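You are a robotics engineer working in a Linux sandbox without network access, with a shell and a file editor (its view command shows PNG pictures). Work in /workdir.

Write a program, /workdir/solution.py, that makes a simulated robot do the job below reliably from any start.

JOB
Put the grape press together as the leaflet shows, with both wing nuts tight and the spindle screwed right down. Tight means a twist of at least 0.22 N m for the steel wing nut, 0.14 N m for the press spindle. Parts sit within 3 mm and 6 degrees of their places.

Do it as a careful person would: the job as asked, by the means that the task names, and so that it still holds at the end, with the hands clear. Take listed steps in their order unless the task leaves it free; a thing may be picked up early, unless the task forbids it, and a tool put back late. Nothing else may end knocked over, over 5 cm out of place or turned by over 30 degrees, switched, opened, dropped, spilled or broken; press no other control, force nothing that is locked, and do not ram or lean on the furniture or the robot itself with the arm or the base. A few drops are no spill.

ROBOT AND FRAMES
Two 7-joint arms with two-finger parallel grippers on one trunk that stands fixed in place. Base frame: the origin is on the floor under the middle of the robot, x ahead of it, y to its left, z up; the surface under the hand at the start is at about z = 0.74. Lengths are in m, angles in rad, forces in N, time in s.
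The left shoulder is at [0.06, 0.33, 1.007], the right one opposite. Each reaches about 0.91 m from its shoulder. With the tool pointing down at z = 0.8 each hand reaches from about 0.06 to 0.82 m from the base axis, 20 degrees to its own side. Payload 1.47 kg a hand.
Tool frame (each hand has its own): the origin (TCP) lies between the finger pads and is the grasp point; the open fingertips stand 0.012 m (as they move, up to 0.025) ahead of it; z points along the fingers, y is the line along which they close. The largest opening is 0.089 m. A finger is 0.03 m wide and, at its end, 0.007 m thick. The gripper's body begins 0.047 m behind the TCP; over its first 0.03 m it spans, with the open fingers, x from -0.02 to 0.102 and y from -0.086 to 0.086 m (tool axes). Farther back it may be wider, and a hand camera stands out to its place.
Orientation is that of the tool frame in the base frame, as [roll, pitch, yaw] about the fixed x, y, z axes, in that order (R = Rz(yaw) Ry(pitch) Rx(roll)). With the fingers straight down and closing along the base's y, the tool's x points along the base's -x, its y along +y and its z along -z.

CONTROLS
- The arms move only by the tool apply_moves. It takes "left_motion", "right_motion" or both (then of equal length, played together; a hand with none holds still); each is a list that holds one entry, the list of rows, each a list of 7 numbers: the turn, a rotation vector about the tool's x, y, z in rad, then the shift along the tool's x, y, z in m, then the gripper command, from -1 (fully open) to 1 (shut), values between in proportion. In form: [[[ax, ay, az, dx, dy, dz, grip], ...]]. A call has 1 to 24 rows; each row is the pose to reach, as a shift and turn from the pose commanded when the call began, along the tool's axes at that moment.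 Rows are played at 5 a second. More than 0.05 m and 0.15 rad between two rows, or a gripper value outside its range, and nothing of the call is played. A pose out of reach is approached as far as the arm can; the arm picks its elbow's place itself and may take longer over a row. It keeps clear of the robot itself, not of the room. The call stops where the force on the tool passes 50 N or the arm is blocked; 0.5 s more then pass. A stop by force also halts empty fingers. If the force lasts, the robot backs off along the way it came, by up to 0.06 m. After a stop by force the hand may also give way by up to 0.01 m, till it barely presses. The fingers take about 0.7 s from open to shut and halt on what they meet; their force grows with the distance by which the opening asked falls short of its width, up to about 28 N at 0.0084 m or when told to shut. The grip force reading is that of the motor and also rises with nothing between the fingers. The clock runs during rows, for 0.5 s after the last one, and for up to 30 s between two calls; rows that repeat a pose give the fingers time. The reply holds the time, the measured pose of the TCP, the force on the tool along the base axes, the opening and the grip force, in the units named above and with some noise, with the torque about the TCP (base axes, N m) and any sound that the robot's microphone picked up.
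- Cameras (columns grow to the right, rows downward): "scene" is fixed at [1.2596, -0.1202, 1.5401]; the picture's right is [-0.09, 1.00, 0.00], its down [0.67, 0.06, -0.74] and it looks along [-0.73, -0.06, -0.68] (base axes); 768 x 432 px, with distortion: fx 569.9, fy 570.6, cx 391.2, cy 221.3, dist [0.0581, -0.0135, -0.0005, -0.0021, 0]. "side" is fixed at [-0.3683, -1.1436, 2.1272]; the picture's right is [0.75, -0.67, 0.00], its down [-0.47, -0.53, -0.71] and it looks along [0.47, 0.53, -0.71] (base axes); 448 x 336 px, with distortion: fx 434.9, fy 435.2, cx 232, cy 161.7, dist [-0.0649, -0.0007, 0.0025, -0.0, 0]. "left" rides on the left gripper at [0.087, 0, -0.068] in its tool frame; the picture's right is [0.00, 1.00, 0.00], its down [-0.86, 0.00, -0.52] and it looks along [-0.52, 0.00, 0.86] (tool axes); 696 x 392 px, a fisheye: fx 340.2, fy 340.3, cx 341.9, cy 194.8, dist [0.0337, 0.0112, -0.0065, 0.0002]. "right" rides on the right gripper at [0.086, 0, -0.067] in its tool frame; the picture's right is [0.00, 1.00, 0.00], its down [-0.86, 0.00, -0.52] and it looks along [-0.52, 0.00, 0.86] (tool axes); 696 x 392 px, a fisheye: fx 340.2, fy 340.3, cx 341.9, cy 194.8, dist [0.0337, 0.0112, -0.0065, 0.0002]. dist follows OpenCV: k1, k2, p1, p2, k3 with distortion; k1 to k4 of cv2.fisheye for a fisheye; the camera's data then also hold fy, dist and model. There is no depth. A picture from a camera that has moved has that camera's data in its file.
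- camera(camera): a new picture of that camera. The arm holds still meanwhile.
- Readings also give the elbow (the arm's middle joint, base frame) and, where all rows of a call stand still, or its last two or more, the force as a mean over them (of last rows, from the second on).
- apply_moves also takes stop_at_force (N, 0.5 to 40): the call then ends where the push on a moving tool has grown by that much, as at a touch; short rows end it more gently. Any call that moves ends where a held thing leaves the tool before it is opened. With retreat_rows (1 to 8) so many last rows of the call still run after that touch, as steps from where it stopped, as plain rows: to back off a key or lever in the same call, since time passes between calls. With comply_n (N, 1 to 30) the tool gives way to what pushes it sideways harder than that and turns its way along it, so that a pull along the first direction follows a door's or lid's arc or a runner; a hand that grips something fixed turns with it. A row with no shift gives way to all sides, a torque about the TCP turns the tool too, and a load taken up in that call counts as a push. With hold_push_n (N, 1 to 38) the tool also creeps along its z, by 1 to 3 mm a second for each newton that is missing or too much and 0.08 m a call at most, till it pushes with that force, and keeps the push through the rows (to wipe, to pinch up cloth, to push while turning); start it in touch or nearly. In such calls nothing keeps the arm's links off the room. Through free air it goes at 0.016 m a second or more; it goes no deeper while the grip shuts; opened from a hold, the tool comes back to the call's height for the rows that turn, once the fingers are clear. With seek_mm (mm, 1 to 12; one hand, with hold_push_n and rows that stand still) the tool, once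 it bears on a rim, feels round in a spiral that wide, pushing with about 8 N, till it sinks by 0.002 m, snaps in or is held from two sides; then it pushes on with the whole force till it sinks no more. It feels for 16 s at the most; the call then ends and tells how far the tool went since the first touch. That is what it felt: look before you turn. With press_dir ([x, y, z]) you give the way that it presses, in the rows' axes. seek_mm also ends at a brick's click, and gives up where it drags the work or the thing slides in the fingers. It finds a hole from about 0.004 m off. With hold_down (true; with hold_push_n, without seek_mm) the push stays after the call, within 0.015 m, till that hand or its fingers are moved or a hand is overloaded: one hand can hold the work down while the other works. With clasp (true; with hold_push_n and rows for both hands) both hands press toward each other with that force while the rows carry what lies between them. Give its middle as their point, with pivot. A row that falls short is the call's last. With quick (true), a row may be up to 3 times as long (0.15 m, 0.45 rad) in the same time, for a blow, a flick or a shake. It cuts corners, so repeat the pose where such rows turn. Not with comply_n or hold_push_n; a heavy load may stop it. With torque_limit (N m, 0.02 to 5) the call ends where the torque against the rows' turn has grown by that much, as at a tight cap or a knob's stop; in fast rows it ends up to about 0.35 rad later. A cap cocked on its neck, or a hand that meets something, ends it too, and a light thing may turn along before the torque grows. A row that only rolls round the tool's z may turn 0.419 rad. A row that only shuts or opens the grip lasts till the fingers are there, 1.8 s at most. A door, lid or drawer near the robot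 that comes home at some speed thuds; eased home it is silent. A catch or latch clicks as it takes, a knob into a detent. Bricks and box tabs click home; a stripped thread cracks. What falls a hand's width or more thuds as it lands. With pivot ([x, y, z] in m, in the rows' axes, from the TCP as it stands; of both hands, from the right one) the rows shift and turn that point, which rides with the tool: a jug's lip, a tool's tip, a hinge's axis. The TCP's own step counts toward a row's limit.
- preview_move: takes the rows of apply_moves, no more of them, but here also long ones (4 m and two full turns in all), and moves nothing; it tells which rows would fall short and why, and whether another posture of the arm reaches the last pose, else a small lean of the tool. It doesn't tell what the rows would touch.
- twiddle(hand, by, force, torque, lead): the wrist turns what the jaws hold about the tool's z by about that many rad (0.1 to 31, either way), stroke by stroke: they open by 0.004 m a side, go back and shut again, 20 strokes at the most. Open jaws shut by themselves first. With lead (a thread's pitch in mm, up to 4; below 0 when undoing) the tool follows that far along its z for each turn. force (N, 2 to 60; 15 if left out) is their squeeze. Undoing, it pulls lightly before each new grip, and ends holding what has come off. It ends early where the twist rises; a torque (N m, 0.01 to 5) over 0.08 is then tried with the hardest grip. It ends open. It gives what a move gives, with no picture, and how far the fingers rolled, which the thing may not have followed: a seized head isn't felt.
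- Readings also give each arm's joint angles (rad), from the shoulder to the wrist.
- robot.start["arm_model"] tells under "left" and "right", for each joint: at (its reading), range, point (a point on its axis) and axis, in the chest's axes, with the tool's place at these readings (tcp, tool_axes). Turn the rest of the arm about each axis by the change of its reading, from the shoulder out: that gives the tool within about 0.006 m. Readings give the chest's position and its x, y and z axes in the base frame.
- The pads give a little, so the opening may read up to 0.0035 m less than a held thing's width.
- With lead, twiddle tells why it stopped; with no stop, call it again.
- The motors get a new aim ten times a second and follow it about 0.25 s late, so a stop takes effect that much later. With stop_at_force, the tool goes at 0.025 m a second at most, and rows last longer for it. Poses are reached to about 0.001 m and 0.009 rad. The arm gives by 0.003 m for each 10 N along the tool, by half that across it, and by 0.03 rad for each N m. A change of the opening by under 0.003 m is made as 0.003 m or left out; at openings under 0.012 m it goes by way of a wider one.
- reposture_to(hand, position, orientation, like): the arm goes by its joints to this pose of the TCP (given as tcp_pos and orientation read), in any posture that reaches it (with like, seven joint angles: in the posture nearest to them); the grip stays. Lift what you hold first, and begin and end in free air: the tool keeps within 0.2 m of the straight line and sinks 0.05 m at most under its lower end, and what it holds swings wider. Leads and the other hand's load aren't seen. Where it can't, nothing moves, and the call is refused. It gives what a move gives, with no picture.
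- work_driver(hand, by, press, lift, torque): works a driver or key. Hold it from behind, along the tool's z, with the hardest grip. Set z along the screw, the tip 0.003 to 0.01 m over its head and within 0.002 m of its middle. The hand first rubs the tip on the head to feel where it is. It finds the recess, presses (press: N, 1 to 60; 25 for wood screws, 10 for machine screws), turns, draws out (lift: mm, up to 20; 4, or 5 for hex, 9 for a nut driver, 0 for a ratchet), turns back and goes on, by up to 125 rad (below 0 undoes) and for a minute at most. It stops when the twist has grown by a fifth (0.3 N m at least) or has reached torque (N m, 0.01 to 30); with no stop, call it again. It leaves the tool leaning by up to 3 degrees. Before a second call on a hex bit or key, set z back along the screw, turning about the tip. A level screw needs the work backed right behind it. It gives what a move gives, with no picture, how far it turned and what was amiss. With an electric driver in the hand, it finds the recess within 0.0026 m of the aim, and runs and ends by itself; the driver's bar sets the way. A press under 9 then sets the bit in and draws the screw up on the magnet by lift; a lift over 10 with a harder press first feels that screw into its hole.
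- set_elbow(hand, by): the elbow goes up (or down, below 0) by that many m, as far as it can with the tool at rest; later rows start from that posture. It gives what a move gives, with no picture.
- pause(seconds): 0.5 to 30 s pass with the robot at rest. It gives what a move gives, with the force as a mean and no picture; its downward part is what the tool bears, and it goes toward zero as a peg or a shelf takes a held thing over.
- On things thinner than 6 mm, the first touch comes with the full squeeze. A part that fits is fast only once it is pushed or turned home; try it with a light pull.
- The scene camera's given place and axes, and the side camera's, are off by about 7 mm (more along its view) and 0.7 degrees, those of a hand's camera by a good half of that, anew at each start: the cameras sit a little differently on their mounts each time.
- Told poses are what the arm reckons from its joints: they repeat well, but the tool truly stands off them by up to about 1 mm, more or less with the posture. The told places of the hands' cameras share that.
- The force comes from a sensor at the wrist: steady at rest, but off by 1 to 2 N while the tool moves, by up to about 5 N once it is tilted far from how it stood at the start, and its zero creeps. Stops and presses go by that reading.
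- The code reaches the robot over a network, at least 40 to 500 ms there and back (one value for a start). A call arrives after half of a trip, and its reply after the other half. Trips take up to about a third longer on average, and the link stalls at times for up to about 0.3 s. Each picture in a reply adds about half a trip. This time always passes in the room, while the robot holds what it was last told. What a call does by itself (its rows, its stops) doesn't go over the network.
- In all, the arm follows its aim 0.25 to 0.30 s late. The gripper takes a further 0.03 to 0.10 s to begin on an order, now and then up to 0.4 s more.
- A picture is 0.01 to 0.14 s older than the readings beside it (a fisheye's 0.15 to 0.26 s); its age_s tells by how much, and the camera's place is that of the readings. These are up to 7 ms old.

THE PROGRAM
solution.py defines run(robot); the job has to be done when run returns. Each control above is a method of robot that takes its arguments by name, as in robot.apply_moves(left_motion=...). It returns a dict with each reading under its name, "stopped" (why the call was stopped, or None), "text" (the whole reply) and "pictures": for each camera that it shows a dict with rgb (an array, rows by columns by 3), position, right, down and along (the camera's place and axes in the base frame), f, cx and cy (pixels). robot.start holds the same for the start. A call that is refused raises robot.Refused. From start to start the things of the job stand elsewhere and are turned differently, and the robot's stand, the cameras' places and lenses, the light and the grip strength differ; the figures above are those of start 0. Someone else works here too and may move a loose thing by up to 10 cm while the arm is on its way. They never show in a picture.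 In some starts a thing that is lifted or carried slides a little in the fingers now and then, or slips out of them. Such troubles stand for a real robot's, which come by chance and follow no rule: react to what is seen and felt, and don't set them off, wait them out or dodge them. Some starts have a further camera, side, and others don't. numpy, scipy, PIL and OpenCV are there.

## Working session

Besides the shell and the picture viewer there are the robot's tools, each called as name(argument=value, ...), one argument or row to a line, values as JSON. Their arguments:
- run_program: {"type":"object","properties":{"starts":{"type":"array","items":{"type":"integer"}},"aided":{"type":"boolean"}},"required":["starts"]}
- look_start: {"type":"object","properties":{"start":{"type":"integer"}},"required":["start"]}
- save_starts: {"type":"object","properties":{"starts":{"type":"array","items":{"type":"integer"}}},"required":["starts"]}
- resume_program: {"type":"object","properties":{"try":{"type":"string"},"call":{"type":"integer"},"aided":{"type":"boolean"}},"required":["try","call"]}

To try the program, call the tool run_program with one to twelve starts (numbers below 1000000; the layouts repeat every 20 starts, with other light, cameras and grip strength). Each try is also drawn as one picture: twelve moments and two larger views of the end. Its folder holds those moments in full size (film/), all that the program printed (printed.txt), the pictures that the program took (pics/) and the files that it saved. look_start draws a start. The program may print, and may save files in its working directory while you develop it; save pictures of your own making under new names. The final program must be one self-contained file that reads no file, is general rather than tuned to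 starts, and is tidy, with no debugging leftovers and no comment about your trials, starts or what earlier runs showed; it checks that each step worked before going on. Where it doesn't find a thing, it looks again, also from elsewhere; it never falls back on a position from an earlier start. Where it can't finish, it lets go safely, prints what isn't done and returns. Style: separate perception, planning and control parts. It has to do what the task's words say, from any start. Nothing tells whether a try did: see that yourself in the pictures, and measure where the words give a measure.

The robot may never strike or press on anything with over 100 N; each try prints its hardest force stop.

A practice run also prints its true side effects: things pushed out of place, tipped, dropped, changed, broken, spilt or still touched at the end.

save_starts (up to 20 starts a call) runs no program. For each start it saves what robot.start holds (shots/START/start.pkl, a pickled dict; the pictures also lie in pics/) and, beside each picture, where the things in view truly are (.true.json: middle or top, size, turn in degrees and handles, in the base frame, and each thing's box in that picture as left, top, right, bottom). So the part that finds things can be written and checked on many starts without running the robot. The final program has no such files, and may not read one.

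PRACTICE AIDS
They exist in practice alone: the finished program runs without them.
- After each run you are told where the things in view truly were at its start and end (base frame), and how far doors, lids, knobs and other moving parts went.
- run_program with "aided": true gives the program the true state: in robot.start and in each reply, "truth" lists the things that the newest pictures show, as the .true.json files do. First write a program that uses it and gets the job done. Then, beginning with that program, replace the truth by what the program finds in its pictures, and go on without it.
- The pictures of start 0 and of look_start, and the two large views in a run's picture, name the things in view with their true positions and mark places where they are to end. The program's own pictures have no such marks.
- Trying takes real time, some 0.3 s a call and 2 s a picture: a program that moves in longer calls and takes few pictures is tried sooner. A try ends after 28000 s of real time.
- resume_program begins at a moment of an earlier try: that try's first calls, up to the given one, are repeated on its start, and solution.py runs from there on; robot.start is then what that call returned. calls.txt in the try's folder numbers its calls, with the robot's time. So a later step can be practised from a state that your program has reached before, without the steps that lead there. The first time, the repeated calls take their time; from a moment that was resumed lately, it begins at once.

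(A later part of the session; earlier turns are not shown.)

```bash
cd /workdir && cat src/p3d_finder.py src/p4a_kinematics.py
```

```text
RESTING = (0.005, 0.005, 0, 0, 0, 0.1)          # how a pose may be off: shifts and turns about level and upright axes
TUMBLED = (0.005, 0.005, 0.005, 0.15, 0.15, 0.15)
SURE, LIKELY, FAINT = 0.5, 0.34, 0.25           # ratings of a pose
WORKPLACE = np.array([(0.24, -0.74), (0.9, 0.6)])


def ranked(rated):
    return sorted(rated, key=lambda entry: -entry[0])


def best(rated):
    """The first in rank of some (rating, pose)."""
    return max(rated, key=lambda entry: entry[0], default=(0.0, np.eye(4)))


def likeliest(kind, at_rest, tumbled):
    """The best of some rated poses. A tumbled one that is hardly apart from one at rest speaks for that one."""
    def settled(frame):
        return next((rest for _, rest in at_rest if kind.distance(frame, rest) < 0.008 and kind.rolls), frame)

    return best(at_rest + [(rating, settled(frame)) for rating, frame in tumbled])


def around(point, reach):
    return point[:2] + np.array([[-reach], [reach]])


def level_grid(area, step, height):
    """Points that part an area, given by two corners, into squares no wider than step; and half a square's width."""
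    counts = np.ceil((area[1] - area[0]) / step - 1e-6).astype(int)
    widths = (area[1] - area[0]) / counts
    return np.array([(*(area[0] + widths * (np.array(index) + 0.5)), height) for index in np.ndindex(*counts)]), widths.max() / 2


class Finder:
    """Searches some views for things that are not yet in the scene."""

    def __init__(self, scene, views):
        self.scene = scene
        self.clues = [Clues(view, scene.things) for view in views]

    def enter(self, things):
        self.scene.things += things
        for entry in self.clues:
            entry.explain(things)

    def propose(self, kind, area, cell, rotations, count, rises=(0.0, 0.0)):
        """The likeliest poses in an area, at different places."""
        found, kept = [], []
        centres, half = level_grid(area, 42 * cell, TABLE)
        for centre in centres:
            clues = best_clues(self.clues, level_grid(around(centre, half), half / 2, TABLE + 0.02 + np.mean(rises))[0], 6)
            found += match(kind, clues, centre, half, cell, rotations, rises) if clues else []
        for _, frame in ranked(found)[:300]:
            if len(kept) < count and all(np.abs(carry(frame, kind.bounds) - carry(other, kind.bounds)).max() > 5 * cell for other in kept):
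                kept += [] if self.scene.clashes(kind, frame) else [frame]
        return kept

    def rate(self, kind, frame):
        """How well the views bear a pose out: about 0.5 or more for a true one that they show."""
        rates = np.array([entry.rate(kind, frame) for entry in best_clues(self.clues, carry(frame, kind.core), 6)] + [(0, 0, 0)])
        if not rates[:, 0].any():
            return 0.0
        edges, hue = np.average(rates[:, 1:], 0, rates[:, 0])
        return float(edges * min(1.0, 0.4 + hue))

    def settle(self, kind, frame, clues, doubt):
        frame = self.scene.refine([Thing(kind, frame)], [entry.view for entry in clues], doubt, (4, 3, 2, 1.5))[0][0]
        return 0.0 if self.scene.clashes(kind, frame) else self.rate(kind, frame), frame

    def polish(self, kind, frame, cell, doubt):
        """The best pose close to a rough one, and its rating."""
        clues, middle = best_clues(self.clues, carry(frame, kind.core), 6), carry(frame, kind.middle)
        if not clues:
            return 0.0, frame
        if kind.symmetry > 4 and abs(frame[2, 2]) > 0.99:
            doubt = (*doubt[:5], 0)
        step, rise = min(cell / kind.radius, 0.15), middle[2] - carry(resting(kind, frame[:3, :3]), kind.middle)[2]
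        turns = itertools.product(*[(-step, 0, step) if spread else (0,) for spread in doubt[3:]])
        rises = (max(rise - 2 * cell, 0), rise + 2 * cell) if doubt[2] else (rise, rise)
        frame = best(match(kind, clues, middle, 4 * cell, cell / 2, [turned(np.array(by)) @ frame[:3, :3] for by in turns], rises))[1]
        return self.settle(kind, frame, clues, doubt)

    def at_rest(self, kind, area, count=4, rotations=None):
        """Rated poses on the table, the best first."""
        cell = min(0.0025 + 0.02 * kind.radius, 0.006)
        frames = self.propose(kind, area, cell, rotations or kind.resting_turns(min(1.6 * cell / kind.radius, 0.3)), count)
        return ranked(self.polish(kind, frame, cell, RESTING) for frame in frames)

    def tumbled(self, kind, area, height, count=4):
        """Rated poses of any sort, up to a height over the table, the best first."""
        cell = 0.003 + 0.03 * kind.radius
        frames = self.propose(kind, area, cell, kind.all_turns(2.5 * cell), count, (0, height))
        return ranked(self.polish(kind, frame, cell, TUMBLED) for frame in frames)

    def on_axis(self, kind, frame, low, high, any_turn):
        """The rated pose of an upright thing that stands between low and high over frame, perhaps turned about its axis."""
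        clues, height = best_clues(self.clues, carry(frame, kind.core), 6), frame[2, 3] - TABLE
        if not clues:
            return 0.0, frame
        rotations = kind.resting_turns(0.08, [UPRIGHT]) if any_turn else [turned(Z * yaw_of(frame))]
        frame = best(match(kind, clues, frame[:3, 3], 0, 0.0012, rotations, (height + low, height + high)))[1]
        return self.settle(kind, frame, clues, (0.0005, 0.0005, 0.002, 0.005, 0.005, 0.05))

    def anywhere(self, kind, area, enough=SURE):
        """The best rated pose in an area: at rest on the table, or else leaning on something close to such a pose."""
        rated = self.at_rest(kind, area)
        doubtful = rated[:2] if kind.grips and (kind.rolls or best(rated)[0] < enough) else []
        return likeliest(kind, rated, [entry for _, frame in doubtful
                                       for entry in self.tumbled(kind, around(carry(frame, kind.middle), 0.035), 0.03, 3)])


# ======================================================================================================================
# Perception: the whole table, the cameras' mounts, and things that have moved
# ======================================================================================================================

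INVENTORY = (FULL_RACK, FULL_RACK, HOOP, PLATE, YOKE, STAND, LEAFLET, COLLAR, COLLAR, SPINDLE, NUT, NUT)


def align_mounts(clues, frame):
    """Sets the mounts so that all views agree on the base. Gives its pose."""
    marks, seen = few(BASE.skin, 12), []
    for entry in clues:
        points = carry(frame, BASE.core)
        if entry.sees(points, entry.view.project(points)).mean() > 0.7:
            turns = [turned(Z * yaw) @ frame[:3, :3] for yaw in (-0.04, 0, 0.04)]
            own = best(match(BASE, [entry], carry(frame, BASE.middle), 0.02, 0.002, turns, (-0.016, 0.016)))[1]
            seen.append((entry.view, entry.view.project(carry(own, marks))))
    mounts = list(dict.fromkeys(view.mount for view, _ in seen))

    def adopt(values):
        for mount, error in zip(mounts, values[3:].reshape(-1, 6)):
            mount.error = error * mount.doubt
        return shift(*values[:2] / 100) @ frame @ turn(Z, values[2] / 10)

    def misses(values):
        points = carry(adopt(values), marks)
        return np.concatenate([(view.project(points) - pixels).ravel() / 3 for view, pixels in seen] + [values[3:]])

    return adopt(least_squares(misses, np.zeros(3 + 6 * len(mounts)), loss="soft_l1").x) if seen else frame


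def calibrate(scene, views):
    """Fits the mounts and the large parts to the views, all at once."""
    things = [thing for thing in scene.things if thing.kind in (BASE, HOOP, PLATE, YOKE)]
    mounts = list(dict.fromkeys(view.mount for view in views))
    for thing, (frame, _) in zip(things, scene.refine(things, views, RESTING, (4, 3, 2, 1.5, 1, 1), mounts)):
        thing.frame = frame


def calibrate_each(scene, views):
    """Fits each mount anew to its own views alone, so that neither arm's errors bend the other's."""
    for mount in dict.fromkeys(view.mount for view in views):
        own = [view for view in views if view.mount is mount]
        scene.base.frame = align_mounts([Clues(view) for view in own], scene.base.frame)
        calibrate(scene, own)


def find_base(scene, views):
    """Finds the base in views whose mounts are not yet known, and the mounts by it. Tells whether it did."""
    finder = Finder(scene, views)
    for frame in finder.propose(BASE, WORKPLACE, 0.006, BASE.resting_turns(0.08), 3):
        frame = align_mounts(finder.clues, frame)
        spout = level_grid(around(-0.108 * X, 0.008), 0.004, 0.03)[0]
        frame = max((frame, frame @ turn(Z, math.pi)),
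                    key=lambda side: sum(entry.sample(carry(side, spout), 1)[:, BINS + RED].mean() for entry in finder.clues))
        trial = Scene([Thing(BASE, frame)])
        calibrate(trial, views)
        if finder.rate(BASE, trial.base.frame) > LIKELY:
            scene.things += trial.things
            return True
    return False


def take_stock(scene, views, kinds):
    """Adds things of these kinds to the scene. Gives the kinds that the views do not show."""
    finder, missing = Finder(scene, views), []
    for kind in kinds:
        if kind is LEAFLET:
            behind = scene.base.frame[:2, 3] + np.array([(0.2, -0.3), (0.45, 0.3)])
            rating, frame = best(finder.at_rest(kind, behind, 6, [turned(Z * yaw) for yaw in np.arange(-0.7, 0.7, 0.035)]))
        else:
            rating, frame = finder.anywhere(kind, WORKPLACE, LIKELY)
        note("  stock", kind.name, "%.2f" % rating, frame[:3, 3], "%.2f" % yaw_of(frame), frame[2, :3])
        if rating < (0.6 if kind is LEAFLET else 1) * LIKELY:
            missing.append(kind)
        elif kind is FULL_RACK:
            finder.enter([Thing(RACK, frame)] + [Thing(STAVE, frame @ slot) for slot in SLOTS])
        else:
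            finder.enter([Thing(kind, frame)])
    scene.note_ground()
    return missing


def follow_carriers(scene, views, point, carriers):
    """Finds those of the carriers that are near a point anew, each as one piece with what it carries."""
    for carrier in carriers:
        if np.linalg.norm((carrier.middle - point)[:2]) < carrier.kind.radius + 0.02:
            parts = [carrier, *scene.riders(carrier)]
            whole = Kind("whole", [solid for part in parts for solid in placed(part.kind.solids, inverse(carrier.frame) @ part.frame)],
                         carrier.kind.hue)
            finder = Finder(scene.without(*parts), views)
            rating, frame = finder.polish(whole, carrier.frame, 0.003, RESTING)
            if rating < LIKELY:
                turns = [turned(Z * yaw) @ carrier.frame[:3, :3] for yaw in np.arange(-0.8, 0.81, 0.05)]
                rating, frame = best([(rating, frame)] + finder.at_rest(whole, around(carrier.middle, 0.11), 3, turns))
            note("  carrier", carrier.kind.name, "%.2f" % rating, 1000 * (frame - carrier.frame)[:3, 3])
            if rating > FAINT:
                scene.move(carrier, frame)


def find_closely(scene, view, thing):
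    """The rated pose of a thing that should be about where it was. A stave in a rack is placed by the whole rack."""
    if any(thing in scene.riders(rack) for rack in scene.of(RACK)):
        follow_carriers(scene, [view], thing.middle, scene.of(RACK))
        return Finder(scene.without(thing), [view]).rate(thing.kind, thing.frame), thing.frame
    finder, pivot = Finder(scene.without(thing), [view]), pose(thing.middle)
    yaws = (0, -0.35, 0.35) if thing.kind.symmetry < 4 and thing.kind.girth < 0.03 else (0,)
    rating, frame = best(finder.polish(thing.kind, pivot @ turn(Z, yaw) @ inverse(pivot) @ thing.frame, 0.002, RESTING) for yaw in yaws)
    if thing.kind.rolls and thing.kind.distance(frame, thing.frame) < 0.008:
        return rating, thing.frame      # highlights mislead a single view by about that much
    return rating, frame


def find_near(scene, views, thing):
    """The best rated pose of a thing that was last at its pose in the scene, and may have been moved or dropped."""
    kind, finder = thing.kind, Finder(scene.without(thing), views)
    height = float(carry(thing.frame, kind.skin)[:, 2].min()) - TABLE
    rated = finder.at_rest(kind, around(thing.middle, 0.125))
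    if best(rated)[0] >= SURE and not kind.rolls:
        return best(rated)
    return likeliest(kind, rated, [finder.polish(kind, thing.frame, 0.003, TUMBLED)]
                     + finder.tumbled(kind, around(thing.middle, 0.09), min(max(height, 0.04), 0.16), 6))


def find_in_hand(view, kind, held):
    """A held thing's pose in the tool's frame. It may have slid or swung between the pads since it was at held."""
    down, pads = unit(-view.tool[2, :3] * (1, 0, 1)), shift(z=0.018)
    slides = [down * slide + held[:3, 2] * (1, 0, 1) * along
              for along in ((0, -0.003, 0.003) if kind.rolls else (0,)) for slide in (0, 0.003, 0.006)]
    rated = []
    for slide, swing in itertools.product(slides, (0, -0.05, 0.05, -0.12, 0.12, -0.2, 0.2)):
        start = pose(slide) @ pads @ turn(Y, swing)
        body = Body(placed(kind.solids, inverse(pads) @ held), start, (0.0003, 0.00002, 0.0005, 0.001, 0.008, 0.01), in_hand=True, step=0.001)
        fit([(body, view)], (5, 3, 2, 1.5))
        rated.append((body.support - 0.03 * bool(slide.any() or swing) - 0.2 * abs(swing), body.frame @ inverse(pads) @ held))
        if rated[0][0] > 0.9:
            break
    return best(rated)


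# ======================================================================================================================
# Planning: what the arms reach
# ======================================================================================================================

def facing(position, heading, lean=0.0):
    """A tool pose with the fingers down and the camera looking along heading; lean swings the fingers that way."""
    return pose(position, turned(Z * heading) @ turned(-Y * lean) @ np.diag([-1.0, 1.0, -1.0]))


def heading_of(tool):
    return math.atan2(-tool[0, 1], tool[1, 1])


class Kinematics:
    """An arm's joints, from the model that the robot gives."""

    def __init__(self, model, chest):
        self.at = np.array(model["at"], float)
        self.range = np.array(model["range"], float)
        self.points = carry(chest, model["point"])
        self.axes = unit(np.array(model["axis"], float) @ chest[:3, :3].T)
        self.tool = chest @ pose(model["tcp"], np.array(model["tool_axes"], float).T)
        self.shoulder = self.points[0]
        self.sense = float(np.sign(self.axes[0, 2]))
        self.length = float(np.sum(np.linalg.norm(np.diff(self.points[[1, 3, 5]], axis=0), axis=1)))
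        wrist = carry(inverse(self.tool), self.points[5])
        self.hand_length, self.wrist_offset = -wrist[2], math.hypot(wrist[0], wrist[1])

    def slack(self, tool):
        """How far the arm is from being stretched out at this pose."""
        shoulder = carry(inverse(tool), self.shoulder)
        return self.length - math.hypot(math.hypot(shoulder[0], shoulder[1]) - self.wrist_offset, shoulder[2] + self.hand_length)

    def forward(self, joints):
        """The tool's pose, and each joint's point and axis."""
        frame, points, axes = np.eye(4), np.zeros((7, 3)), np.zeros((7, 3))
        for index, rotation in enumerate(Rotation.from_rotvec(self.axes * (joints - self.at)[:, None]).as_matrix()):
            point = self.points[index]
            points[index], axes[index] = carry(frame, point), frame[:3, :3] @ self.axes[index]
            frame = frame @ pose(point - rotation @ point, rotation)
        return frame @ self.tool, points, axes

    def solve(self, tool):
        """Joint angles that reach the pose with the elbow up, or None."""
        out = tool[:3, 3] - 0.25 * tool[:3, 2] - self.shoulder
        joints = np.array([self.sense * math.atan2(out[1], out[0]), 0.1, 0, 1.7, 0, 1.4, 0])
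        start = self.forward(joints)[0]
        joints[6] = self.sense * wrap(heading_of(start) - heading_of(tool))
        free = [0, 1, 3, 4, 5, 6]
        for _ in range(25):
            frame, points, axes = self.forward(joints)
            miss = np.r_[tool[:3, 3] - frame[:3, 3], 0.3 * rotation_vector(tool[:3, :3] @ frame[:3, :3].T)]
            if np.linalg.norm(miss) < 3e-4:
                joints[6] = wrap(joints[6])
                return joints
            slopes = np.c_[np.cross(axes, frame[:3, 3] - points), 0.3 * axes][free].T
            step = slopes.T @ np.linalg.solve(slopes @ slopes.T + 1e-4 * np.eye(6), miss)
            joints[free] += step * min(1.0, 0.6 / np.abs(step).max())
        return None

    def roll(self, joints):
        """How far the last joint is turned about the tool's z."""
        return self.sense * joints[6]

    def cramped(self, joints):
        return min(np.min(joints - self.range[:, 0]), np.min(self.range[:, 1] - joints)) < 0.2

    def drawn_in(self, tool, bend=0.0):
        """The pose, drawn toward the shoulder as far as the arm needs."""
        way = turned(Z * bend) @ unit((self.shoulder - tool[:3, 3]) * (1, 1, 0))
        for _ in range(12):
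            lack = 0.008 - self.slack(tool)
            if lack < 0.001:
                break
            tool = pose(way * lack) @ tool
        return tool

    def bearing(self, point):
        return math.atan2(point[1] - self.shoulder[1], point[0] - self.shoulder[0])

    def swing(self, start, goal):
        """Poses from start to goal, in half rows, turning whichever way round the wrist allows."""
        states = []
        for frame in (start, goal):
            tilt = unit(np.cross(-Z, frame[:3, 2])) * math.acos(np.clip(-frame[2, 2], -1, 1))
            bearing = self.bearing(frame[:3, 3] - self.hand_length * frame[:3, 2])
            heading = bearing + math.pi + wrap(heading_of(turned(-tilt) @ frame[:3, :3]) - bearing - math.pi)
            states.append(np.r_[frame[:3, 3], tilt, heading])
        change = states[1] - states[0]
        rows = max(1, math.ceil(max(np.linalg.norm(change[:3]) / 0.04, np.linalg.norm(change[3:]) / 0.135)))
        return [pose(state[:3], turned(state[3:6])) @ facing((0, 0, 0), state[6]) for state in np.linspace(*states, 2 * rows + 1)]
```

```bash
cd /workdir && cat src/p4b_planner.py src/p5a_arm.py
```

```text
# ======================================================================================================================
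# Planning: grips, places to put things down, and ways that keep clear
# ======================================================================================================================

HOVER = 0.05                # how far the hand stands over a grip before it goes down
REGRIP_COST = 4.0


def lowest(frame, boxes):
    """The height over the table of the lowest corner of boxes that are given in a frame."""
    return float(carry(frame, boxes[:, CORNERS, np.arange(3)])[..., 2].min()) - TABLE


def arched(heights):
    """The lowest profile over the heights that has no dip."""
    heights = np.array(heights)
    for start, end in itertools.combinations(range(len(heights)), 2):
        heights[start:end] = np.maximum(heights[start:end], heights[start] + (heights[end] - heights[start]) * np.arange(end - start) / (end - start))
    return heights


class Obstacles:
    """The surfaces of things, as points."""

    def __init__(self, things):
        points = np.concatenate([carry(thing.frame, thing.kind.skin) for thing in things] + [np.zeros((1, 3))])
        self.points = points[np.argsort(points[:, 2])]

    def above(self, height):
        return self.points[np.searchsorted(self.points[:, 2], height):]

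    def room(self, frame, boxes, enough):
        """The least distance, up to enough, from boxes that are given in a frame."""
        points = carry(inverse(frame), self.above(TABLE + lowest(frame, boxes) - enough))
        points = points[np.all((points > boxes[:, 0].min(0) - enough) & (points < boxes[:, 1].max(0) + enough), 1)]
        for low, high in boxes:
            outside = np.maximum(low - points, points - high)
            outside = outside[outside.max(1) < enough]
            if len(outside):
                enough = min(enough, float(np.min(np.linalg.norm(np.maximum(outside, 0), axis=1) + np.minimum(outside.max(1), 0))))
        return enough

    def lift(self, frame, boxes, margin):
        """How far boxes that are given in a frame have to be raised to pass over everything with a margin."""
        floor = lowest(frame, boxes)
        lift, points = max(margin - floor, 0.0), self.above(TABLE + floor - margin)
        corners = carry(frame, boxes[:, CORNERS, np.arange(3)]).reshape(-1, 3)[:, :2]
        points = points[np.all((points[:, :2] > corners.min(0) - 1.5 * margin) & (points[:, :2] < corners.max(0) + 1.5 * margin), 1)]
        points, up = carry(inverse(frame), points), np.where(np.abs(frame[2, :3]) < 1e-6, 1e-6, frame[2, :3])
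        for low, high in boxes if len(points) else ():
            first, second = (points - low + margin) / up, (points - high - margin) / up
            leave = np.maximum(first, second).min(1)
            lift = leave[leave > np.minimum(first, second).max(1)].max(initial=lift)
        return float(lift)

    def forearm_room(self, joint_points):
        balls = np.linspace(joint_points[5], joint_points[3], 5)
        points = self.above(balls[:, 2].min() - 0.1)
        return float(np.linalg.norm(points[:, None] - balls, axis=2).min(initial=1.0)) - 0.065


class Move:
    """An arm takes a thing by a grip and puts it at goal. turn tells which of the thing's like sides the grip is on."""

    def __init__(self, thing, arm, grip, turn, goal, final, cost):
        self.thing, self.arm, self.grip, self.turn, self.goal, self.final, self.cost = thing, arm, grip, turn, goal, final, cost


class Shove:
    """An arm slides a thing along the table by some way, with shut fingers that go from start to end."""

    def __init__(self, thing, arm, start, end, way, cost):
        self.thing, self.arm, self.start, self.end, self.way, self.cost = thing, arm, start, end, way, cost


class Planner:
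    """Chooses arms, grips and ways. failures are the tool's poses at which something went wrong."""

    def __init__(self, arms, scene):
        self.arms, self.scene = arms, scene
        self.failures = []

    def slack(self, point):
        """For each arm, how easily it reaches a point from above."""
        return [arm.kinematics.slack(facing(point, 0)) for arm in self.arms]

    def hardest(self, seats):
        """The seat that is farthest out: it is filled while there is most room around it."""
        return min(seats, key=lambda seat: max(self.slack((self.scene.base.frame @ seat.place)[:3, 3])))

    def tipping(self, tool, pivot):
        """The arm that best reaches a pose, and the least outward tilt about a pivot that it needs for that."""
        arm = self.arms[int(np.argmax(self.slack(tool[:3, 3])))]
        across = np.cross(turned(Z * arm.kinematics.bearing(pivot)) @ X, Z)
        tilts = [pose(pivot, turned(across * angle)) @ pose(-pivot) for angle in np.arange(0, 0.121, 0.01)]
        return arm, next((tilt for tilt in tilts if arm.kinematics.slack(shift(z=0.03) @ tilt @ tool) > 0.008), tilts[-1])

    def goal(self, seat):
        """The pose in which a thing is let go over its seat."""
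        frame = self.scene.base.frame @ shift(z=seat.drop) @ seat.place
        return self.tipping(frame @ seat.thread.grip.tool, frame[:3, 3])[1] @ frame if seat.thread else frame

    def winding(self, frame, grip):
        """The arm and the tool's pose for screwing on a thing, with the wrist wound back; None where it is out of reach."""
        tool = frame @ grip.tool
        arm, tilt = self.tipping(tool, carry(tool, Z * fingertip(grip.width)))
        joints = arm.kinematics.solve(tilt @ tool)
        if joints is None:
            return arm, None
        beyond = arm.kinematics.roll(joints) + 0.65
        return arm, tilt @ tool @ turn(Z, wrap(beyond, math.pi) - beyond)

    def obstacles(self, without=None):
        return Obstacles([thing for thing in self.scene.things if thing is not without])

    @staticmethod
    def posture_cost(kinematics, tool, obstacles):
        """How awkward the pose is for the arm: infinite where it is out of reach."""
        joints = kinematics.solve(tool)
        if joints is None or abs(joints[6]) > 2.55 or abs(joints[4]) > 2.0 or joints[5] < 0.2 or joints[3] > 2.85:
            return math.inf
        if obstacles.forearm_room(kinematics.forward(joints)[1]) < 0.01:
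            return math.inf
        return 0.08 * joints[6] ** 2 + 2 * max(abs(joints[6]) - 2.0, 0) + 0.3 * joints[4] ** 2 + 2 * max(0.5 - joints[5], 0)

    def cost(self, arm, tool, grip, obstacles):
        """What it costs to have the hand at a grip: infinite where it cannot come down there."""
        slack = min(arm.kinematics.slack(shift(z=rise) @ tool) for rise in (0, 0.03))
        if slack < 0.004 or tool[2, 2] > -0.5:
            return math.inf
        boxes = hand_boxes(grip.opening, fingertip(grip.width))
        if lowest(tool, boxes) < 0.0005 or lowest(tool, boxes[8:]) < 0.008:
            return math.inf
        fingers = obstacles.room(tool, boxes[[0, 1, 4, 5]], 0.008)
        if fingers < 0.0005:
            return math.inf
        hand = obstacles.room(tool, boxes[[2, 3, 6, 7, *range(8, len(boxes))]], 0.02)
        if hand < 0.002:
            return math.inf
        failures = sum(np.abs(tool - other)[:3, 3].max() < 0.008 and np.abs(tool - other).max() < 0.2 for other in self.failures)
        if failures > 1:
            return math.inf
        return (self.posture_cost(arm.kinematics, tool, obstacles) + 2 * max(1 - slack / 0.03, 0) ** 2 + 2 * failures
                + 2 * (1 - fingers / 0.008) ** 2 + 2 * (1 - hand / 0.02) ** 2)

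    def options(self, kind, frame, obstacles, holds, setting_down=False):
        """For each (arm, grip) that can be at a thing in this pose: the least cost, and the thing's turn for it."""
        found = {}
        for arm, grip in holds:
            cant = grip.cant if setting_down and frame[2, 2] > 0.9 else np.eye(4)
            cost, index = min((self.cost(arm, frame @ like @ cant @ grip.tool, grip, obstacles), index)
                              for index, like in enumerate(kind.turns))
            if cost < math.inf:
                found[arm, grip] = cost, kind.turns[index]
        return found

    def takes(self, kind, frame, obstacles):
        """The options for taking up a thing in this pose, without those at which the hand would land on the thing itself."""
        spin, itself = kind.unrolled(frame), Obstacles([Thing(kind, frame)])
        options = self.options(kind, frame @ spin, obstacles, itertools.product(self.arms, kind.grips))
        return {(arm, grip): (cost, spin @ like) for (arm, grip), (cost, like) in options.items()
                if itself.room(frame @ spin @ like @ grip.tool, hand_boxes(grip.opening, fingertip(grip.width)), 0.002) > 0.001}

    def free_spots(self, kind, obstacles, count=8):
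        """Places on the table with room around them, apart from one another."""
        grid = np.array([point[:2] for point in level_grid(WORKPLACE, 0.02, TABLE)[0] if self.scene.on_ground(point, 0.015)])
        room = cKDTree(obstacles.points[:, :2]).query(grid)[0] - kind.radius
        far = np.min([np.linalg.norm(grid - arm.kinematics.shoulder[:2], axis=1) for arm in self.arms], 0)
        merit = np.where(room > 0.015, np.minimum(room, 0.07) - 0.15 * np.abs(far - 0.5), -np.inf)
        spots = []
        while len(spots) < count and merit.max() > -np.inf:
            spots.append(grid[merit.argmax()])
            merit[np.linalg.norm(grid - spots[-1], axis=1) < 0.09] = -np.inf
        return spots

    def rests(self, kind, obstacles):
        """Poses in which a thing may be put down between two grips."""
        frames = []
        for (x, y), rest in itertools.product(self.free_spots(kind, obstacles), kind.rests):
            span = 2 * math.pi / (len(kind.turns) if rest[2, 2] > 0.9 else 1)
            middle = carry(rest, kind.middle)
            frames += [shift(x, y, TABLE) @ turn(Z, yaw) @ shift(-middle[0], -middle[1]) @ rest
                       for yaw in np.arange(0, span - 1e-6, math.pi / 4)]
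        return frames

    def next_move(self, things, goal, final_grips):
        """The first move on the best way for one of the things to its goal, by way of the table where it has to be."""
        kind = things[0].kind
        holds = list(itertools.product(self.arms, kind.grips))
        obstacles = self.obstacles(things[0] if len(things) == 1 else None)
        onward = {hold: (cost, goal @ like, True) for hold, (cost, like)
                  in self.options(kind, goal, obstacles, [hold for hold in holds if hold[1] in final_grips]).items()}
        takes = [(thing, self.takes(kind, thing.frame, self.obstacles(thing))) for thing in things]

        def best():
            moves = [Move(thing, *hold, like, *onward[hold][1:], cost + hold[1].cost + onward[hold][0])
                     for thing, options in takes for hold, (cost, like) in options.items() if hold in onward]
            return min(moves, key=lambda move: move.cost, default=None)

        if onward and (best() is None or best().cost > 2 * REGRIP_COST):
            stations, newest = self.rests(kind, obstacles), list(onward)
            for last in (False, True):
                wanted = [hold for hold in holds if not last or any(hold in options for _, options in takes)]
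                newest = self.lead_back(kind, stations, obstacles, onward, newest, wanted)
        return best()

    def parking_spot(self, arm, kind, grip):
        """A pose on the table in which an arm can put down what it holds by this grip, or None."""
        obstacles = self.obstacles()
        spots = [(cost, frame @ like) for frame in self.rests(kind, obstacles)
                 for cost, like in self.options(kind, frame, obstacles, [(arm, grip)], True).values()]
        return min(spots, key=lambda spot: spot[0], default=(0, None))[1]

    def lead_back(self, kind, stations, obstacles, onward, holds, wanted):
        """Adds to onward the wanted holds that can put the thing down where one of the given holds can take it up."""
        ways = []
        for frame in stations:
            costs = [cost + hold[1].cost + onward[hold][0] for hold, (cost, _) in self.options(kind, frame, obstacles, holds).items()]
            if costs:
                ways.append((REGRIP_COST + min(costs), frame))
        added = set()
        for rest, frame in sorted(ways, key=lambda way: way[0]):
            hopeful = [hold for hold in wanted if rest + 0.5 < onward.get(hold, (math.inf,))[0]]
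            for hold, (cost, like) in self.options(kind, frame, obstacles, hopeful, True).items():
                if cost + rest < onward.get(hold, (math.inf,))[0]:
                    onward[hold] = cost + rest, frame @ like, False
                    added.add(hold)
        return [hold for hold in wanted if hold in added]

    def shove(self, things):
        """The best way to slide one of the things to where it can be gripped, or None."""
        shoves, everything = [], self.obstacles()
        for thing in things:
            kind, others, points = thing.kind, self.obstacles(thing), carry(thing.frame, thing.kind.skin)
            for heading, length in itertools.product(np.arange(16) * math.pi / 8, (0.025, 0.05, 0.08)):
                way, across = turned(Z * heading).T[:2]
                frames = [pose(way * length * share) @ thing.frame for share in (0.33, 0.67, 1)]
                if any(self.scene.clashes(kind, frame, thing) for frame in frames) or not self.scene.on_ground(carry(frames[-1], kind.middle), 0):
                    continue
                onward = [cost + grip.cost for (_, grip), (cost, _) in self.takes(kind, frames[-1], others).items()]
                for arm, aside, lean, side in itertools.product(self.arms, (0, -0.3, 0.3), (0, 0.25, 0.5), (1, -1)) if onward else ():
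                    lane = thing.middle + across * aside * kind.radius
                    behind = ((points - lane) @ way)[np.abs((points - lane) @ across) < 0.016].min(initial=0) - 0.018 - 0.02 * lean
                    outward = np.cross(turned(Z * arm.kinematics.bearing(lane)) @ X, Z)
                    start = pose(lane + way * behind, turned(outward * lean)) @ turn(Z, heading + side * math.pi / 2) @ SHOVING.tool
                    start = shift(z=points[:, 2].min() - TABLE + 0.002 - lowest(start, hand_boxes(0, fingertip(0))[:2])) @ start
                    end = pose(way * (length + 0.011)) @ start
                    cost = self.cost(arm, start, SHOVING, everything) + min(onward) + 6 * abs(aside) + 2 * lean + 10 * length
                    if cost < math.inf:
                        shoves.append(Shove(thing, arm, start, end, way * length, cost + self.cost(arm, end, SHOVING, others)))
        return min((shove for shove in shoves if shove.cost < math.inf), key=lambda shove: shove.cost, default=None)

    @staticmethod
    def hand_parts(arm, load):
        """The boxes of the hand, as it is and as it will be, and of its load; each set with its frame in the tool's."""
        parts = [(np.eye(4), hand_boxes(opening, fingertip(min(opening, 0.03)))) for opening in {arm.opening, max(arm.opening, arm.asked_opening)}]
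        return parts + ([(load.frame, load.kind.bounds[None])] if load else [])

    def viewpoint(self, arm, target, distance, heading, floor, load=None):
        """A pose from which the camera has the target just clear of the fingers, with the hand floor over the table at least."""
        kinematics, obstacles, ahead = arm.kinematics, self.obstacles(), turned(Z * heading) @ X
        upright = facing(ahead * (0.087 - 0.34 * distance) + Z * (0.94 * distance - 0.068), heading)
        across = np.cross(turned(Z * kinematics.bearing(target)) @ X, Z)
        for tilt in np.arange(0, 0.61, 0.05):
            tool = pose(target, turned(across * tilt)) @ upright
            if kinematics.slack(tool) > 0.012:
                break
        for _ in range(4):
            tool = kinematics.drawn_in(tool)
            tool = shift(z=max(max(floor - lowest(tool @ offset, boxes), obstacles.lift(tool @ offset, boxes, 0.03))
                               for offset, boxes in self.hand_parts(arm, load))) @ tool
        return kinematics.drawn_in(tool)

    def way(self, arm, goal, load=None):
        """Poses that take the hand and its load over whatever stands between it and goal."""
        obstacles, kinematics, parts = self.obstacles(), arm.kinematics, self.hand_parts(arm, load)

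        def room(tool):
            return min(obstacles.room(tool @ offset, boxes, 0.012) for offset, boxes in parts)

        track, best = kinematics.swing(arm.aim, goal), None
        wanted = min(room(arm.aim), room(goal)) - 0.002
        for margin, bend in itertools.product((0.022, 0.012, 0.006), (0, 0.7, -0.7)):
            poses = [kinematics.drawn_in(tool, bend) for tool in track]
            for _ in range(5):
                lifts = [max(obstacles.lift(tool @ offset, boxes, margin) for offset, boxes in parts) for tool in poses]
                if max(lifts) < 0.002:
                    break
                heights = arched([tool[2, 3] + lift for tool, lift in zip(poses, lifts)])
                poses = [kinematics.drawn_in(shift(z=height - tool[2, 3]) @ tool, bend) for tool, height in zip(track, heights)]
            ends = between(arm.aim, poses[0], 0.01) + between(poses[-1], goal, 0.01)
            merit = min(min(map(room, ends)) - wanted, 0.004 - max(lifts), min(map(kinematics.slack, poses)))
            if best is None or merit > best[0]:
                best = merit, [arm.aim, poses[0], *poses[::2], poses[-1], goal]
            if merit >= 0:
                break
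        return [tool for start, end in zip(best[1], best[1][1:]) for tool in between(start, end, 0.047, 0.145)]


# ======================================================================================================================
# Control: moving an arm
# ======================================================================================================================

class Trouble(Exception):
    """A step did not go as planned."""


class Arm:
    """One arm with its hand and camera. aim is the commanded pose of the tool, tool the measured one."""

    def __init__(self, robot, side):
        start = robot.start
        self.robot, self.side = robot, side
        self.kinematics = Kinematics(start["arm_model"][side], pose(start["chest position"], np.array(start["chest axes"]).T))
        self.mount = Mount()
        self.asked_opening = FULL_OPENING
        self.bias, self.pairs = np.zeros(3), []
        self.note(start)
        self.aim = self.tool

    def note(self, reply):
        side = self.side
        self.reading = pose(reply[side + "_tcp_pos"], Rotation.from_euler("xyz", reply[side + "_orientation"]).as_matrix())
        self.tool = pose(self.bias) @ self.reading
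        self.joints = np.array(reply[side + "_joint angles"], float)
        self.roll = self.kinematics.roll(self.joints)
        self.opening = float(reply[side + "_width"])
        self.force = np.array(reply.get(side + "_mean force", reply[side + "_wrist_force"]), float)
        self.torque = np.array(reply[side + "_ft_torque"], float)
        self.stopped = reply["stopped"]
        self.short = any(key.startswith(side + " hand out of reach") for key in reply)
        self.reply = reply

    def play(self, poses, **options):
        """Runs the tool through the poses. Tells whether it got to the end."""
        poses, grip = list(poses), np.clip(1 - 2 * self.asked_opening / FULL_OPENING, -1, 1)
        while poses:
            rows, back = [], inverse(self.aim)
            for step in (back @ entry for entry in poses[:24]):
                rotation = rotation_vector(step)
                if rows and np.linalg.norm(rotation) > 2.9:
                    break
                rows.append([float(value) for value in (*rotation, *step[:3, 3], grip)])
            self.note(self.robot.apply_moves(**{self.side + "_motion": [rows]}, **options))
            if self.stopped or self.short:
                self.aim = self.tool
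                return False
            self.aim, poses = poses[len(rows) - 1], poses[len(rows):]
        return True

    def set_opening(self, opening):
        self.asked_opening = opening
        self.play([self.aim] * 2)

    def reposture(self, goal):
        """Goes to the pose by the joints, into the posture with the elbow up."""
        joints = self.kinematics.solve(goal)
        self.note(self.robot.reposture_to(hand=self.side, position=[float(value) for value in goal[:3, 3]], like=joints.tolist(),
                                          orientation=Rotation.from_matrix(goal[:3, :3]).as_euler("xyz").tolist()))
        self.aim = self.tool

    def look(self):
        """Takes a picture. The camera's place is the finest reading of the tool's pose, so aim is set by it."""
        picture = self.robot.camera(camera=self.side)["pictures"][self.side]
        told = told_place(picture)
        self.pairs.append((self.reading, told))
        self.aim = self.tool = told @ inverse(self.camera_on_tool())
        return View(picture, self.mount, self.tool, placed(finger_screens(self.opening), self.tool))

    def camera_on_tool(self):
        """The camera's told place in the tool's frame, set apart from the steady bias of the tool's readings."""
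        slopes = np.concatenate([np.c_[tool[:3, :3], np.eye(3)] for tool, _ in self.pairs] + [np.eye(6)[3:] * 0.5])
        offsets = np.concatenate([(camera - tool)[:3, 3] for tool, camera in self.pairs] + [np.zeros(3)])
        place, self.bias = np.linalg.lstsq(slopes, offsets, rcond=None)[0].reshape(2, 3)
        return pose(place, Rotation.from_matrix([tool[:3, :3].T @ camera[:3, :3] for tool, camera in self.pairs]).mean().as_matrix())
```

```bash
cd /workdir && cat src/p5b_handling.py
```

```text
# ======================================================================================================================
# Control: looking, taking, carrying, setting down and screwing
# ======================================================================================================================

TOUCH = 5.0                 # the force at which a guarded move stops
CLEAR = 0.028               # how far the hand rises to come clear of a grip
STROKE_END = 1.25           # the wrist's roll at which a screwing stroke ends
ALOFT = TABLE + 0.34        # the tool's height at which the arm may go by its joints


class Hands:
    """Both arms, one at work at a time. Its load is not in the scene, and has its pose in the tool's frame."""

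    def __init__(self, arms, scene):
        self.arms, self.scene, self.planner = arms, scene, Planner(arms, scene)
        self.arm, self.load, self.grip = arms[0], None, None

    @staticmethod
    def parking(arm):
        return facing((0.4, math.copysign(0.55, arm.kinematics.shoulder[1]), ALOFT), math.pi)

    def make_ready(self):
        for arm in self.arms:
            arm.reposture(self.parking(arm))

    def park(self):
        """Takes the hand up and aside, and sets the arm into its plain posture."""
        arm = self.arm
        if arm.tool[2, 3] < ALOFT - 0.01:
            aloft = arm.kinematics.drawn_in(facing((*arm.tool[:2, 3], ALOFT), heading_of(arm.tool)))
            if not self.move(self.planner.way(arm, aloft, self.load)) and arm.tool[2, 3] < ALOFT - 0.08:
                raise Trouble("the %s arm does not come up" % arm.side)
        arm.reposture(self.parking(arm))

    def use(self, arm):
        if arm is not self.arm:
            self.park()
        self.arm = arm

    def over(self, tool, rise):
        return self.arm.kinematics.drawn_in(shift(z=rise) @ tool)

    def move(self, poses, **options):
        """Runs the tool through the poses, and notices a load that slips out. Tells whether it got to the end."""
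        through = self.arm.play(poses, **options)
        if self.load and ("left the tool" in (self.arm.stopped or "") or self.arm.opening < 0.4 * self.grip.width):
            raise Trouble("the %s slipped out of the fingers" % self.unload().kind.name)
        return through

    def travel(self, goal):
        """Goes to a pose over whatever is in the way; by way of the parking place if the arm has twisted itself."""
        arm = self.arm
        if arm.kinematics.cramped(arm.joints) or (abs(arm.joints[2]) > 1.1 and not self.load):
            note("    re-park", arm.side, arm.joints)
            self.park()
        if not self.move(self.planner.way(arm, goal, self.load) + [goal] * 2):
            raise Trouble("the %s arm did not get through" % arm.side)

    def free(self):
        """Puts down what the hand holds, and takes it up from wherever a move has left it."""
        arm = self.arm
        if self.load:
            spot = self.planner.parking_spot(arm, self.load.kind, self.grip)
            return self.let_go() if spot is None else self.set_down(spot)
        if arm.asked_opening == 0:
            arm.set_opening(max(arm.opening + 2 * GAP, 0.02))
        if arm.tool[2, 3] < TABLE + 0.25:
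            arm.play(between(arm.aim, self.over(arm.aim, CLEAR)), stop_at_force=3 * TOUCH)

    def look(self):
        view = self.arm.look()
        view.screens += placed(self.load.kind.solids, view.tool @ self.load.frame) if self.load else []
        return view

    def look_at(self, target, distance, heading, floor):
        self.travel(self.planner.viewpoint(self.arm, target, distance, heading, floor, self.load))
        return self.look()

    def look_around(self, target, arm=None):
        """Three views of a point from close by."""
        self.use(arm or self.arms[int(np.argmax(self.planner.slack(target)))])
        if not self.load:
            self.arm.asked_opening = FULL_OPENING
        ahead = self.arm.kinematics.bearing(target) + math.pi
        return [self.look_at(target, 0.24, ahead + swing, 0.12) for swing in (-2.1, 0, 2.1)]

    def sweep(self, offset):
        """Views of the whole table, from over the tallest thing on it."""
        views = []
        for arm, rows in zip(self.arms, ((0.42, 0.2, -0.02), (-0.54, -0.32, -0.1))):
            self.use(arm)
            arm.asked_opening, swing = FULL_OPENING, math.copysign(math.pi / 2, arm.kinematics.shoulder[1])
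            for index, (heading, x) in enumerate(((math.pi + swing, 0.56), (math.pi, 0.62), (math.pi - swing, 0.56))):
                views += [self.look_at(np.array([x, y, TABLE]) + offset, 0.39, heading, 0.28) for y in rows[::(-1) ** index]]
        return views

    def come_down(self, tool, slow):
        """Goes straight down to the pose, slowly for the last stretch. Gives how far above it a touch stopped the hand."""
        top = max(self.arm.aim[2, 3] - tool[2, 3] - 0.01, slow)
        rises = np.r_[np.arange(top, slow + 0.002, -0.01), np.linspace(slow, 0, 1 + math.ceil(slow / 0.0025)), 0]
        poses = [self.arm.aim] + [self.over(tool, rise) if rise > CLEAR else shift(z=rise) @ tool for rise in rises]
        self.move([step for start, end in zip(poses, poses[1:]) for step in between(start, end)], stop_at_force=TOUCH)
        return self.arm.tool[2, 3] - tool[2, 3]

    def pinch(self, tool, grip, name):
        """Comes down to a grip and shuts the fingers on it."""
        arm = self.arm
        gap = self.come_down(tool, 0.012)
        if gap < 0.003:
            if arm.stopped:
                self.move([shift(z=0.0015) @ arm.aim])
            arm.set_opening(0.0)
        note("    pinch gap %.4f width %.4f" % (gap, arm.opening), arm.force)
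        if gap >= 0.003 or abs(arm.opening - grip.width) > min(0.003, 0.6 * grip.width):
            self.planner.failures.append(tool)
            raise Trouble("the fingers did not get hold of the " + name)

    def take(self, move):
        """Looks at the thing from over it, grips it and lifts it clear."""
        thing, grip = move.thing, move.grip
        self.use(move.arm)
        self.arm.asked_opening = grip.opening
        self.travel(self.over(thing.frame @ move.turn @ grip.tool, HOVER))
        rating, frame = find_closely(self.scene, self.look(), thing)
        note("  take", thing.kind.name, self.arm.side, "grip", grip in thing.kind.grips and thing.kind.grips.index(grip), "cost %.1f rating %.2f" % (move.cost, rating), "moved", 1000 * (frame - thing.frame)[:3, 3], "t", self.arm.reply["time"], "j3 %.1f" % self.arm.joints[2], "call", self.arm.robot.n)
        if rating < FAINT:
            self.planner.failures.append(thing.frame @ move.turn @ grip.tool)
            raise Trouble("the %s is not where it was" % thing.kind.name)
        thing.frame = frame
        self.pinch(frame @ move.turn @ grip.tool, grip, thing.kind.name)
        self.scene.things.remove(thing)
        self.load, self.grip, thing.frame = thing, grip, inverse(grip.tool)
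        self.move([self.over(self.arm.aim, CLEAR)])

    def unload(self):
        thing, self.load = self.load, None
        thing.frame = self.arm.tool @ thing.frame
        self.scene.things.append(thing)
        return thing

    def let_go(self):
        """Opens the fingers and draws them back: along themselves, where they come from the side."""
        arm = self.arm
        self.unload()
        arm.set_opening(self.grip.opening)
        away = [arm.aim @ shift(z=-0.04)] if arm.aim[2, 2] > -0.77 else [self.over(arm.aim, rise) for rise in (CLEAR / 2, HOVER)]
        self.move(away + away[-1:])

    def hold_over(self, goal, rise):
        self.travel(self.over(goal @ inverse(self.load.frame), rise))
        return self.see_load()

    def see_load(self):
        """Sees how the load sits in the fingers. Gives the view."""
        view = self.arm.look()
        support, frame = find_in_hand(view, self.load.kind, self.load.frame)
        note("    in hand %.2f" % support, 1000 * (frame - inverse(self.grip.tool))[:3, 3], rotation_vector(frame @ self.grip.tool))
        if support > 0.4:
            self.load.frame = frame
        view.screens += placed(self.load.kind.solids, view.tool @ self.load.frame)
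        return view

    def set_down(self, goal):
        """Puts the load on the table."""
        canted = goal @ self.grip.cant if goal[2, 2] > 0.9 else goal
        self.hold_over(canted, 0.03)
        gap = self.come_down(shift(z=-0.0015) @ canted @ inverse(self.load.frame), 0.008)
        note("    set down gap %.4f" % gap, self.arm.force)
        thing = self.load
        self.let_go()
        thing.frame, thing.seen_close = goal, thing.seen_close and not thing.kind.rolls

    def insert(self, goal, seat):
        """Puts the load into its seat, feeling for the opening where it catches."""
        arm, base = self.arm, self.scene.base
        place = inverse(base.frame) @ goal
        for enough in (0.65, 0.45, 0.45):
            view = self.hold_over(base.frame @ place, seat.rise)
            frame, support = self.scene.refine([base], [view], (0.002, 0.002, 0.0003, 0, 0, 0.005))[0]
            note("    base %.2f" % support, 1000 * (frame - base.frame)[:3, 3])
            if support < enough or apart(frame, base.frame) > 0.0035:
                follow_carriers(self.scene, self.look_around(base.middle, arm), base.middle, [base])
                continue
            self.scene.move(base, shift(z=TABLE - frame[2, 3]) @ frame)
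            tool = shift(z=-0.001) @ frame @ place @ inverse(self.load.frame)
            gap, seated = self.come_down(tool, seat.mouth + 0.004), max(seat.mouth / 2, 0.004)
            note("    lowered gap %.4f" % gap, arm.force)
            if seated < gap < seat.mouth + 0.005:
                self.move([arm.aim] * 2, hold_push_n=TOUCH, seek_mm=seat.seek_mm, press_dir=(-arm.aim[2, :3]).tolist())
                arm.aim, gap = arm.tool, arm.tool[2, 3] - tool[2, 3]
                if gap > 0.002:
                    gap = self.come_down(shift(z=-gap) @ arm.tool, min(gap, seat.mouth))
                note("    sought gap %.4f" % gap, arm.force)
            if gap <= seated:
                return self.let_go()
            self.move([self.over(arm.aim, 0.01)])
        raise Trouble("the %s does not go into its place" % self.load.kind.name)

    def shove(self, shove):
        """Slides a thing along the table with shut fingers."""
        self.use(shove.arm)
        self.arm.asked_opening = 0.0
        self.travel(self.over(shove.start, HOVER))
        self.planner.failures.append(shove.start)
        gap = self.come_down(shove.start, 0.012)
        note("  shove", shove.thing.kind.name, shove.way, "gap %.4f" % gap)
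        if gap < 0.004:
            rise = shift(z=gap + 0.001 if self.arm.stopped else 0)
            self.move(between(self.arm.aim, rise @ shove.start) + between(rise @ shove.start, rise @ shove.end, 0.005), stop_at_force=2 * TOUCH)
            shove.thing.frame = pose(shove.way) @ shove.thing.frame
        self.move([self.over(pose(-0.006 * unit(shove.way)) @ self.arm.aim, rise) for rise in (0.002, CLEAR)])

    def screw(self, seat, tool):
        """Turns the seat's part down its thread, half a turn at a time, till it is tight or should long have been."""
        arm, thread = self.arm, seat.thread
        if self.come_down(tool, 0.012) > 0.004:
            raise Trouble("the fingers do not get down to the " + seat.kind.name)
        for _ in range(6 + math.ceil(2 * thread.travel / thread.pitch)):
            force, torque = arm.force, arm.torque
            arm.set_opening(0.0)
            self.check_hold(seat)
            if not seat.started:
                tool = self.start_thread(seat, tool)
            angle = max(STROKE_END - arm.roll, 0.5)
            rows = math.ceil(angle / (0.4 if seat.height > 2 * thread.pitch else 0.14))
            pressed = tool @ shift(z=thread.pitch * angle / (2 * math.pi) + 0.0003)
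            through = not seat.tight and self.move([pressed @ turn(Z, angle * row / rows) for row in range(rows + 1)], torque_limit=0.1)
            note("    stroke h %.4f w %.4f" % (seat.height, arm.opening), arm.force - force, arm.torque - torque, "j7 %.2f" % arm.roll, through)
            seat.tight = not through and self.tighten(thread.twist, torque)
            rolled = wrap(rotation_vector(inverse(tool) @ arm.aim)[2] - angle / 2) + angle / 2
            sink = min(thread.pitch * rolled / (2 * math.pi), seat.height)
            seat.height -= sink
            side = np.clip(0.00007 * (arm.force - force) * (1, 1, 0), -0.001, 0.001) if through and angle > 2 else np.zeros(3)
            arm.set_opening(thread.opening)
            if seat.tight:
                return
            back = math.pi if arm.roll - math.pi > -2.2 else 0.0
            tool = pose(side - Z * sink) @ tool @ turn(Z, rolled - back)
            self.move(arm.aim @ turn(Z, -back * row / 8) for row in range(1, 9))
            arm.asked_opening = thread.grip.opening
            self.move([tool] * 2)
        seat.started = False

    def check_hold(self, seat):
        if abs(self.arm.opening - seat.thread.grip.width) > 0.003:
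            raise Trouble("the fingers have no hold of the " + seat.kind.name)

    def start_thread(self, seat, tool):
        """Lifts a part that has slid past the start of its thread, and lowers it gently till it bears. Gives the tool's pose there."""
        self.move(between(tool, shift(z=seat.thread.travel + 0.006) @ tool, 0.001), stop_at_force=0.6 * TOUCH)
        gap = self.come_down(tool, max(self.arm.tool[2, 3] - tool[2, 3], 0.001))
        note("    start thread gap %.4f" % gap, self.arm.force)
        self.check_hold(seat)
        seat.started, seat.height = True, np.clip(gap, 0, seat.thread.travel)
        return shift(z=gap) @ tool

    def tighten(self, twist, zero):
        """Turns on in small steps till the twist is reached, or the wrist has to wind back. Tells which."""
        arm = self.arm
        self.move([arm.aim] * 2)
        while True:
            lack = twist - float((zero - arm.torque) @ arm.aim[:3, 2])
            note("      twist %.2f j7 %.2f w %.4f" % (twist - lack, arm.roll, arm.opening))
            if lack <= 0 or arm.roll > STROKE_END + 0.9:
                return lack <= 0
            if not self.move([arm.aim @ turn(Z, np.clip(lack / 2, 0.03, 0.1))] * 3):
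                raise Trouble("the wrist does not turn on")
```

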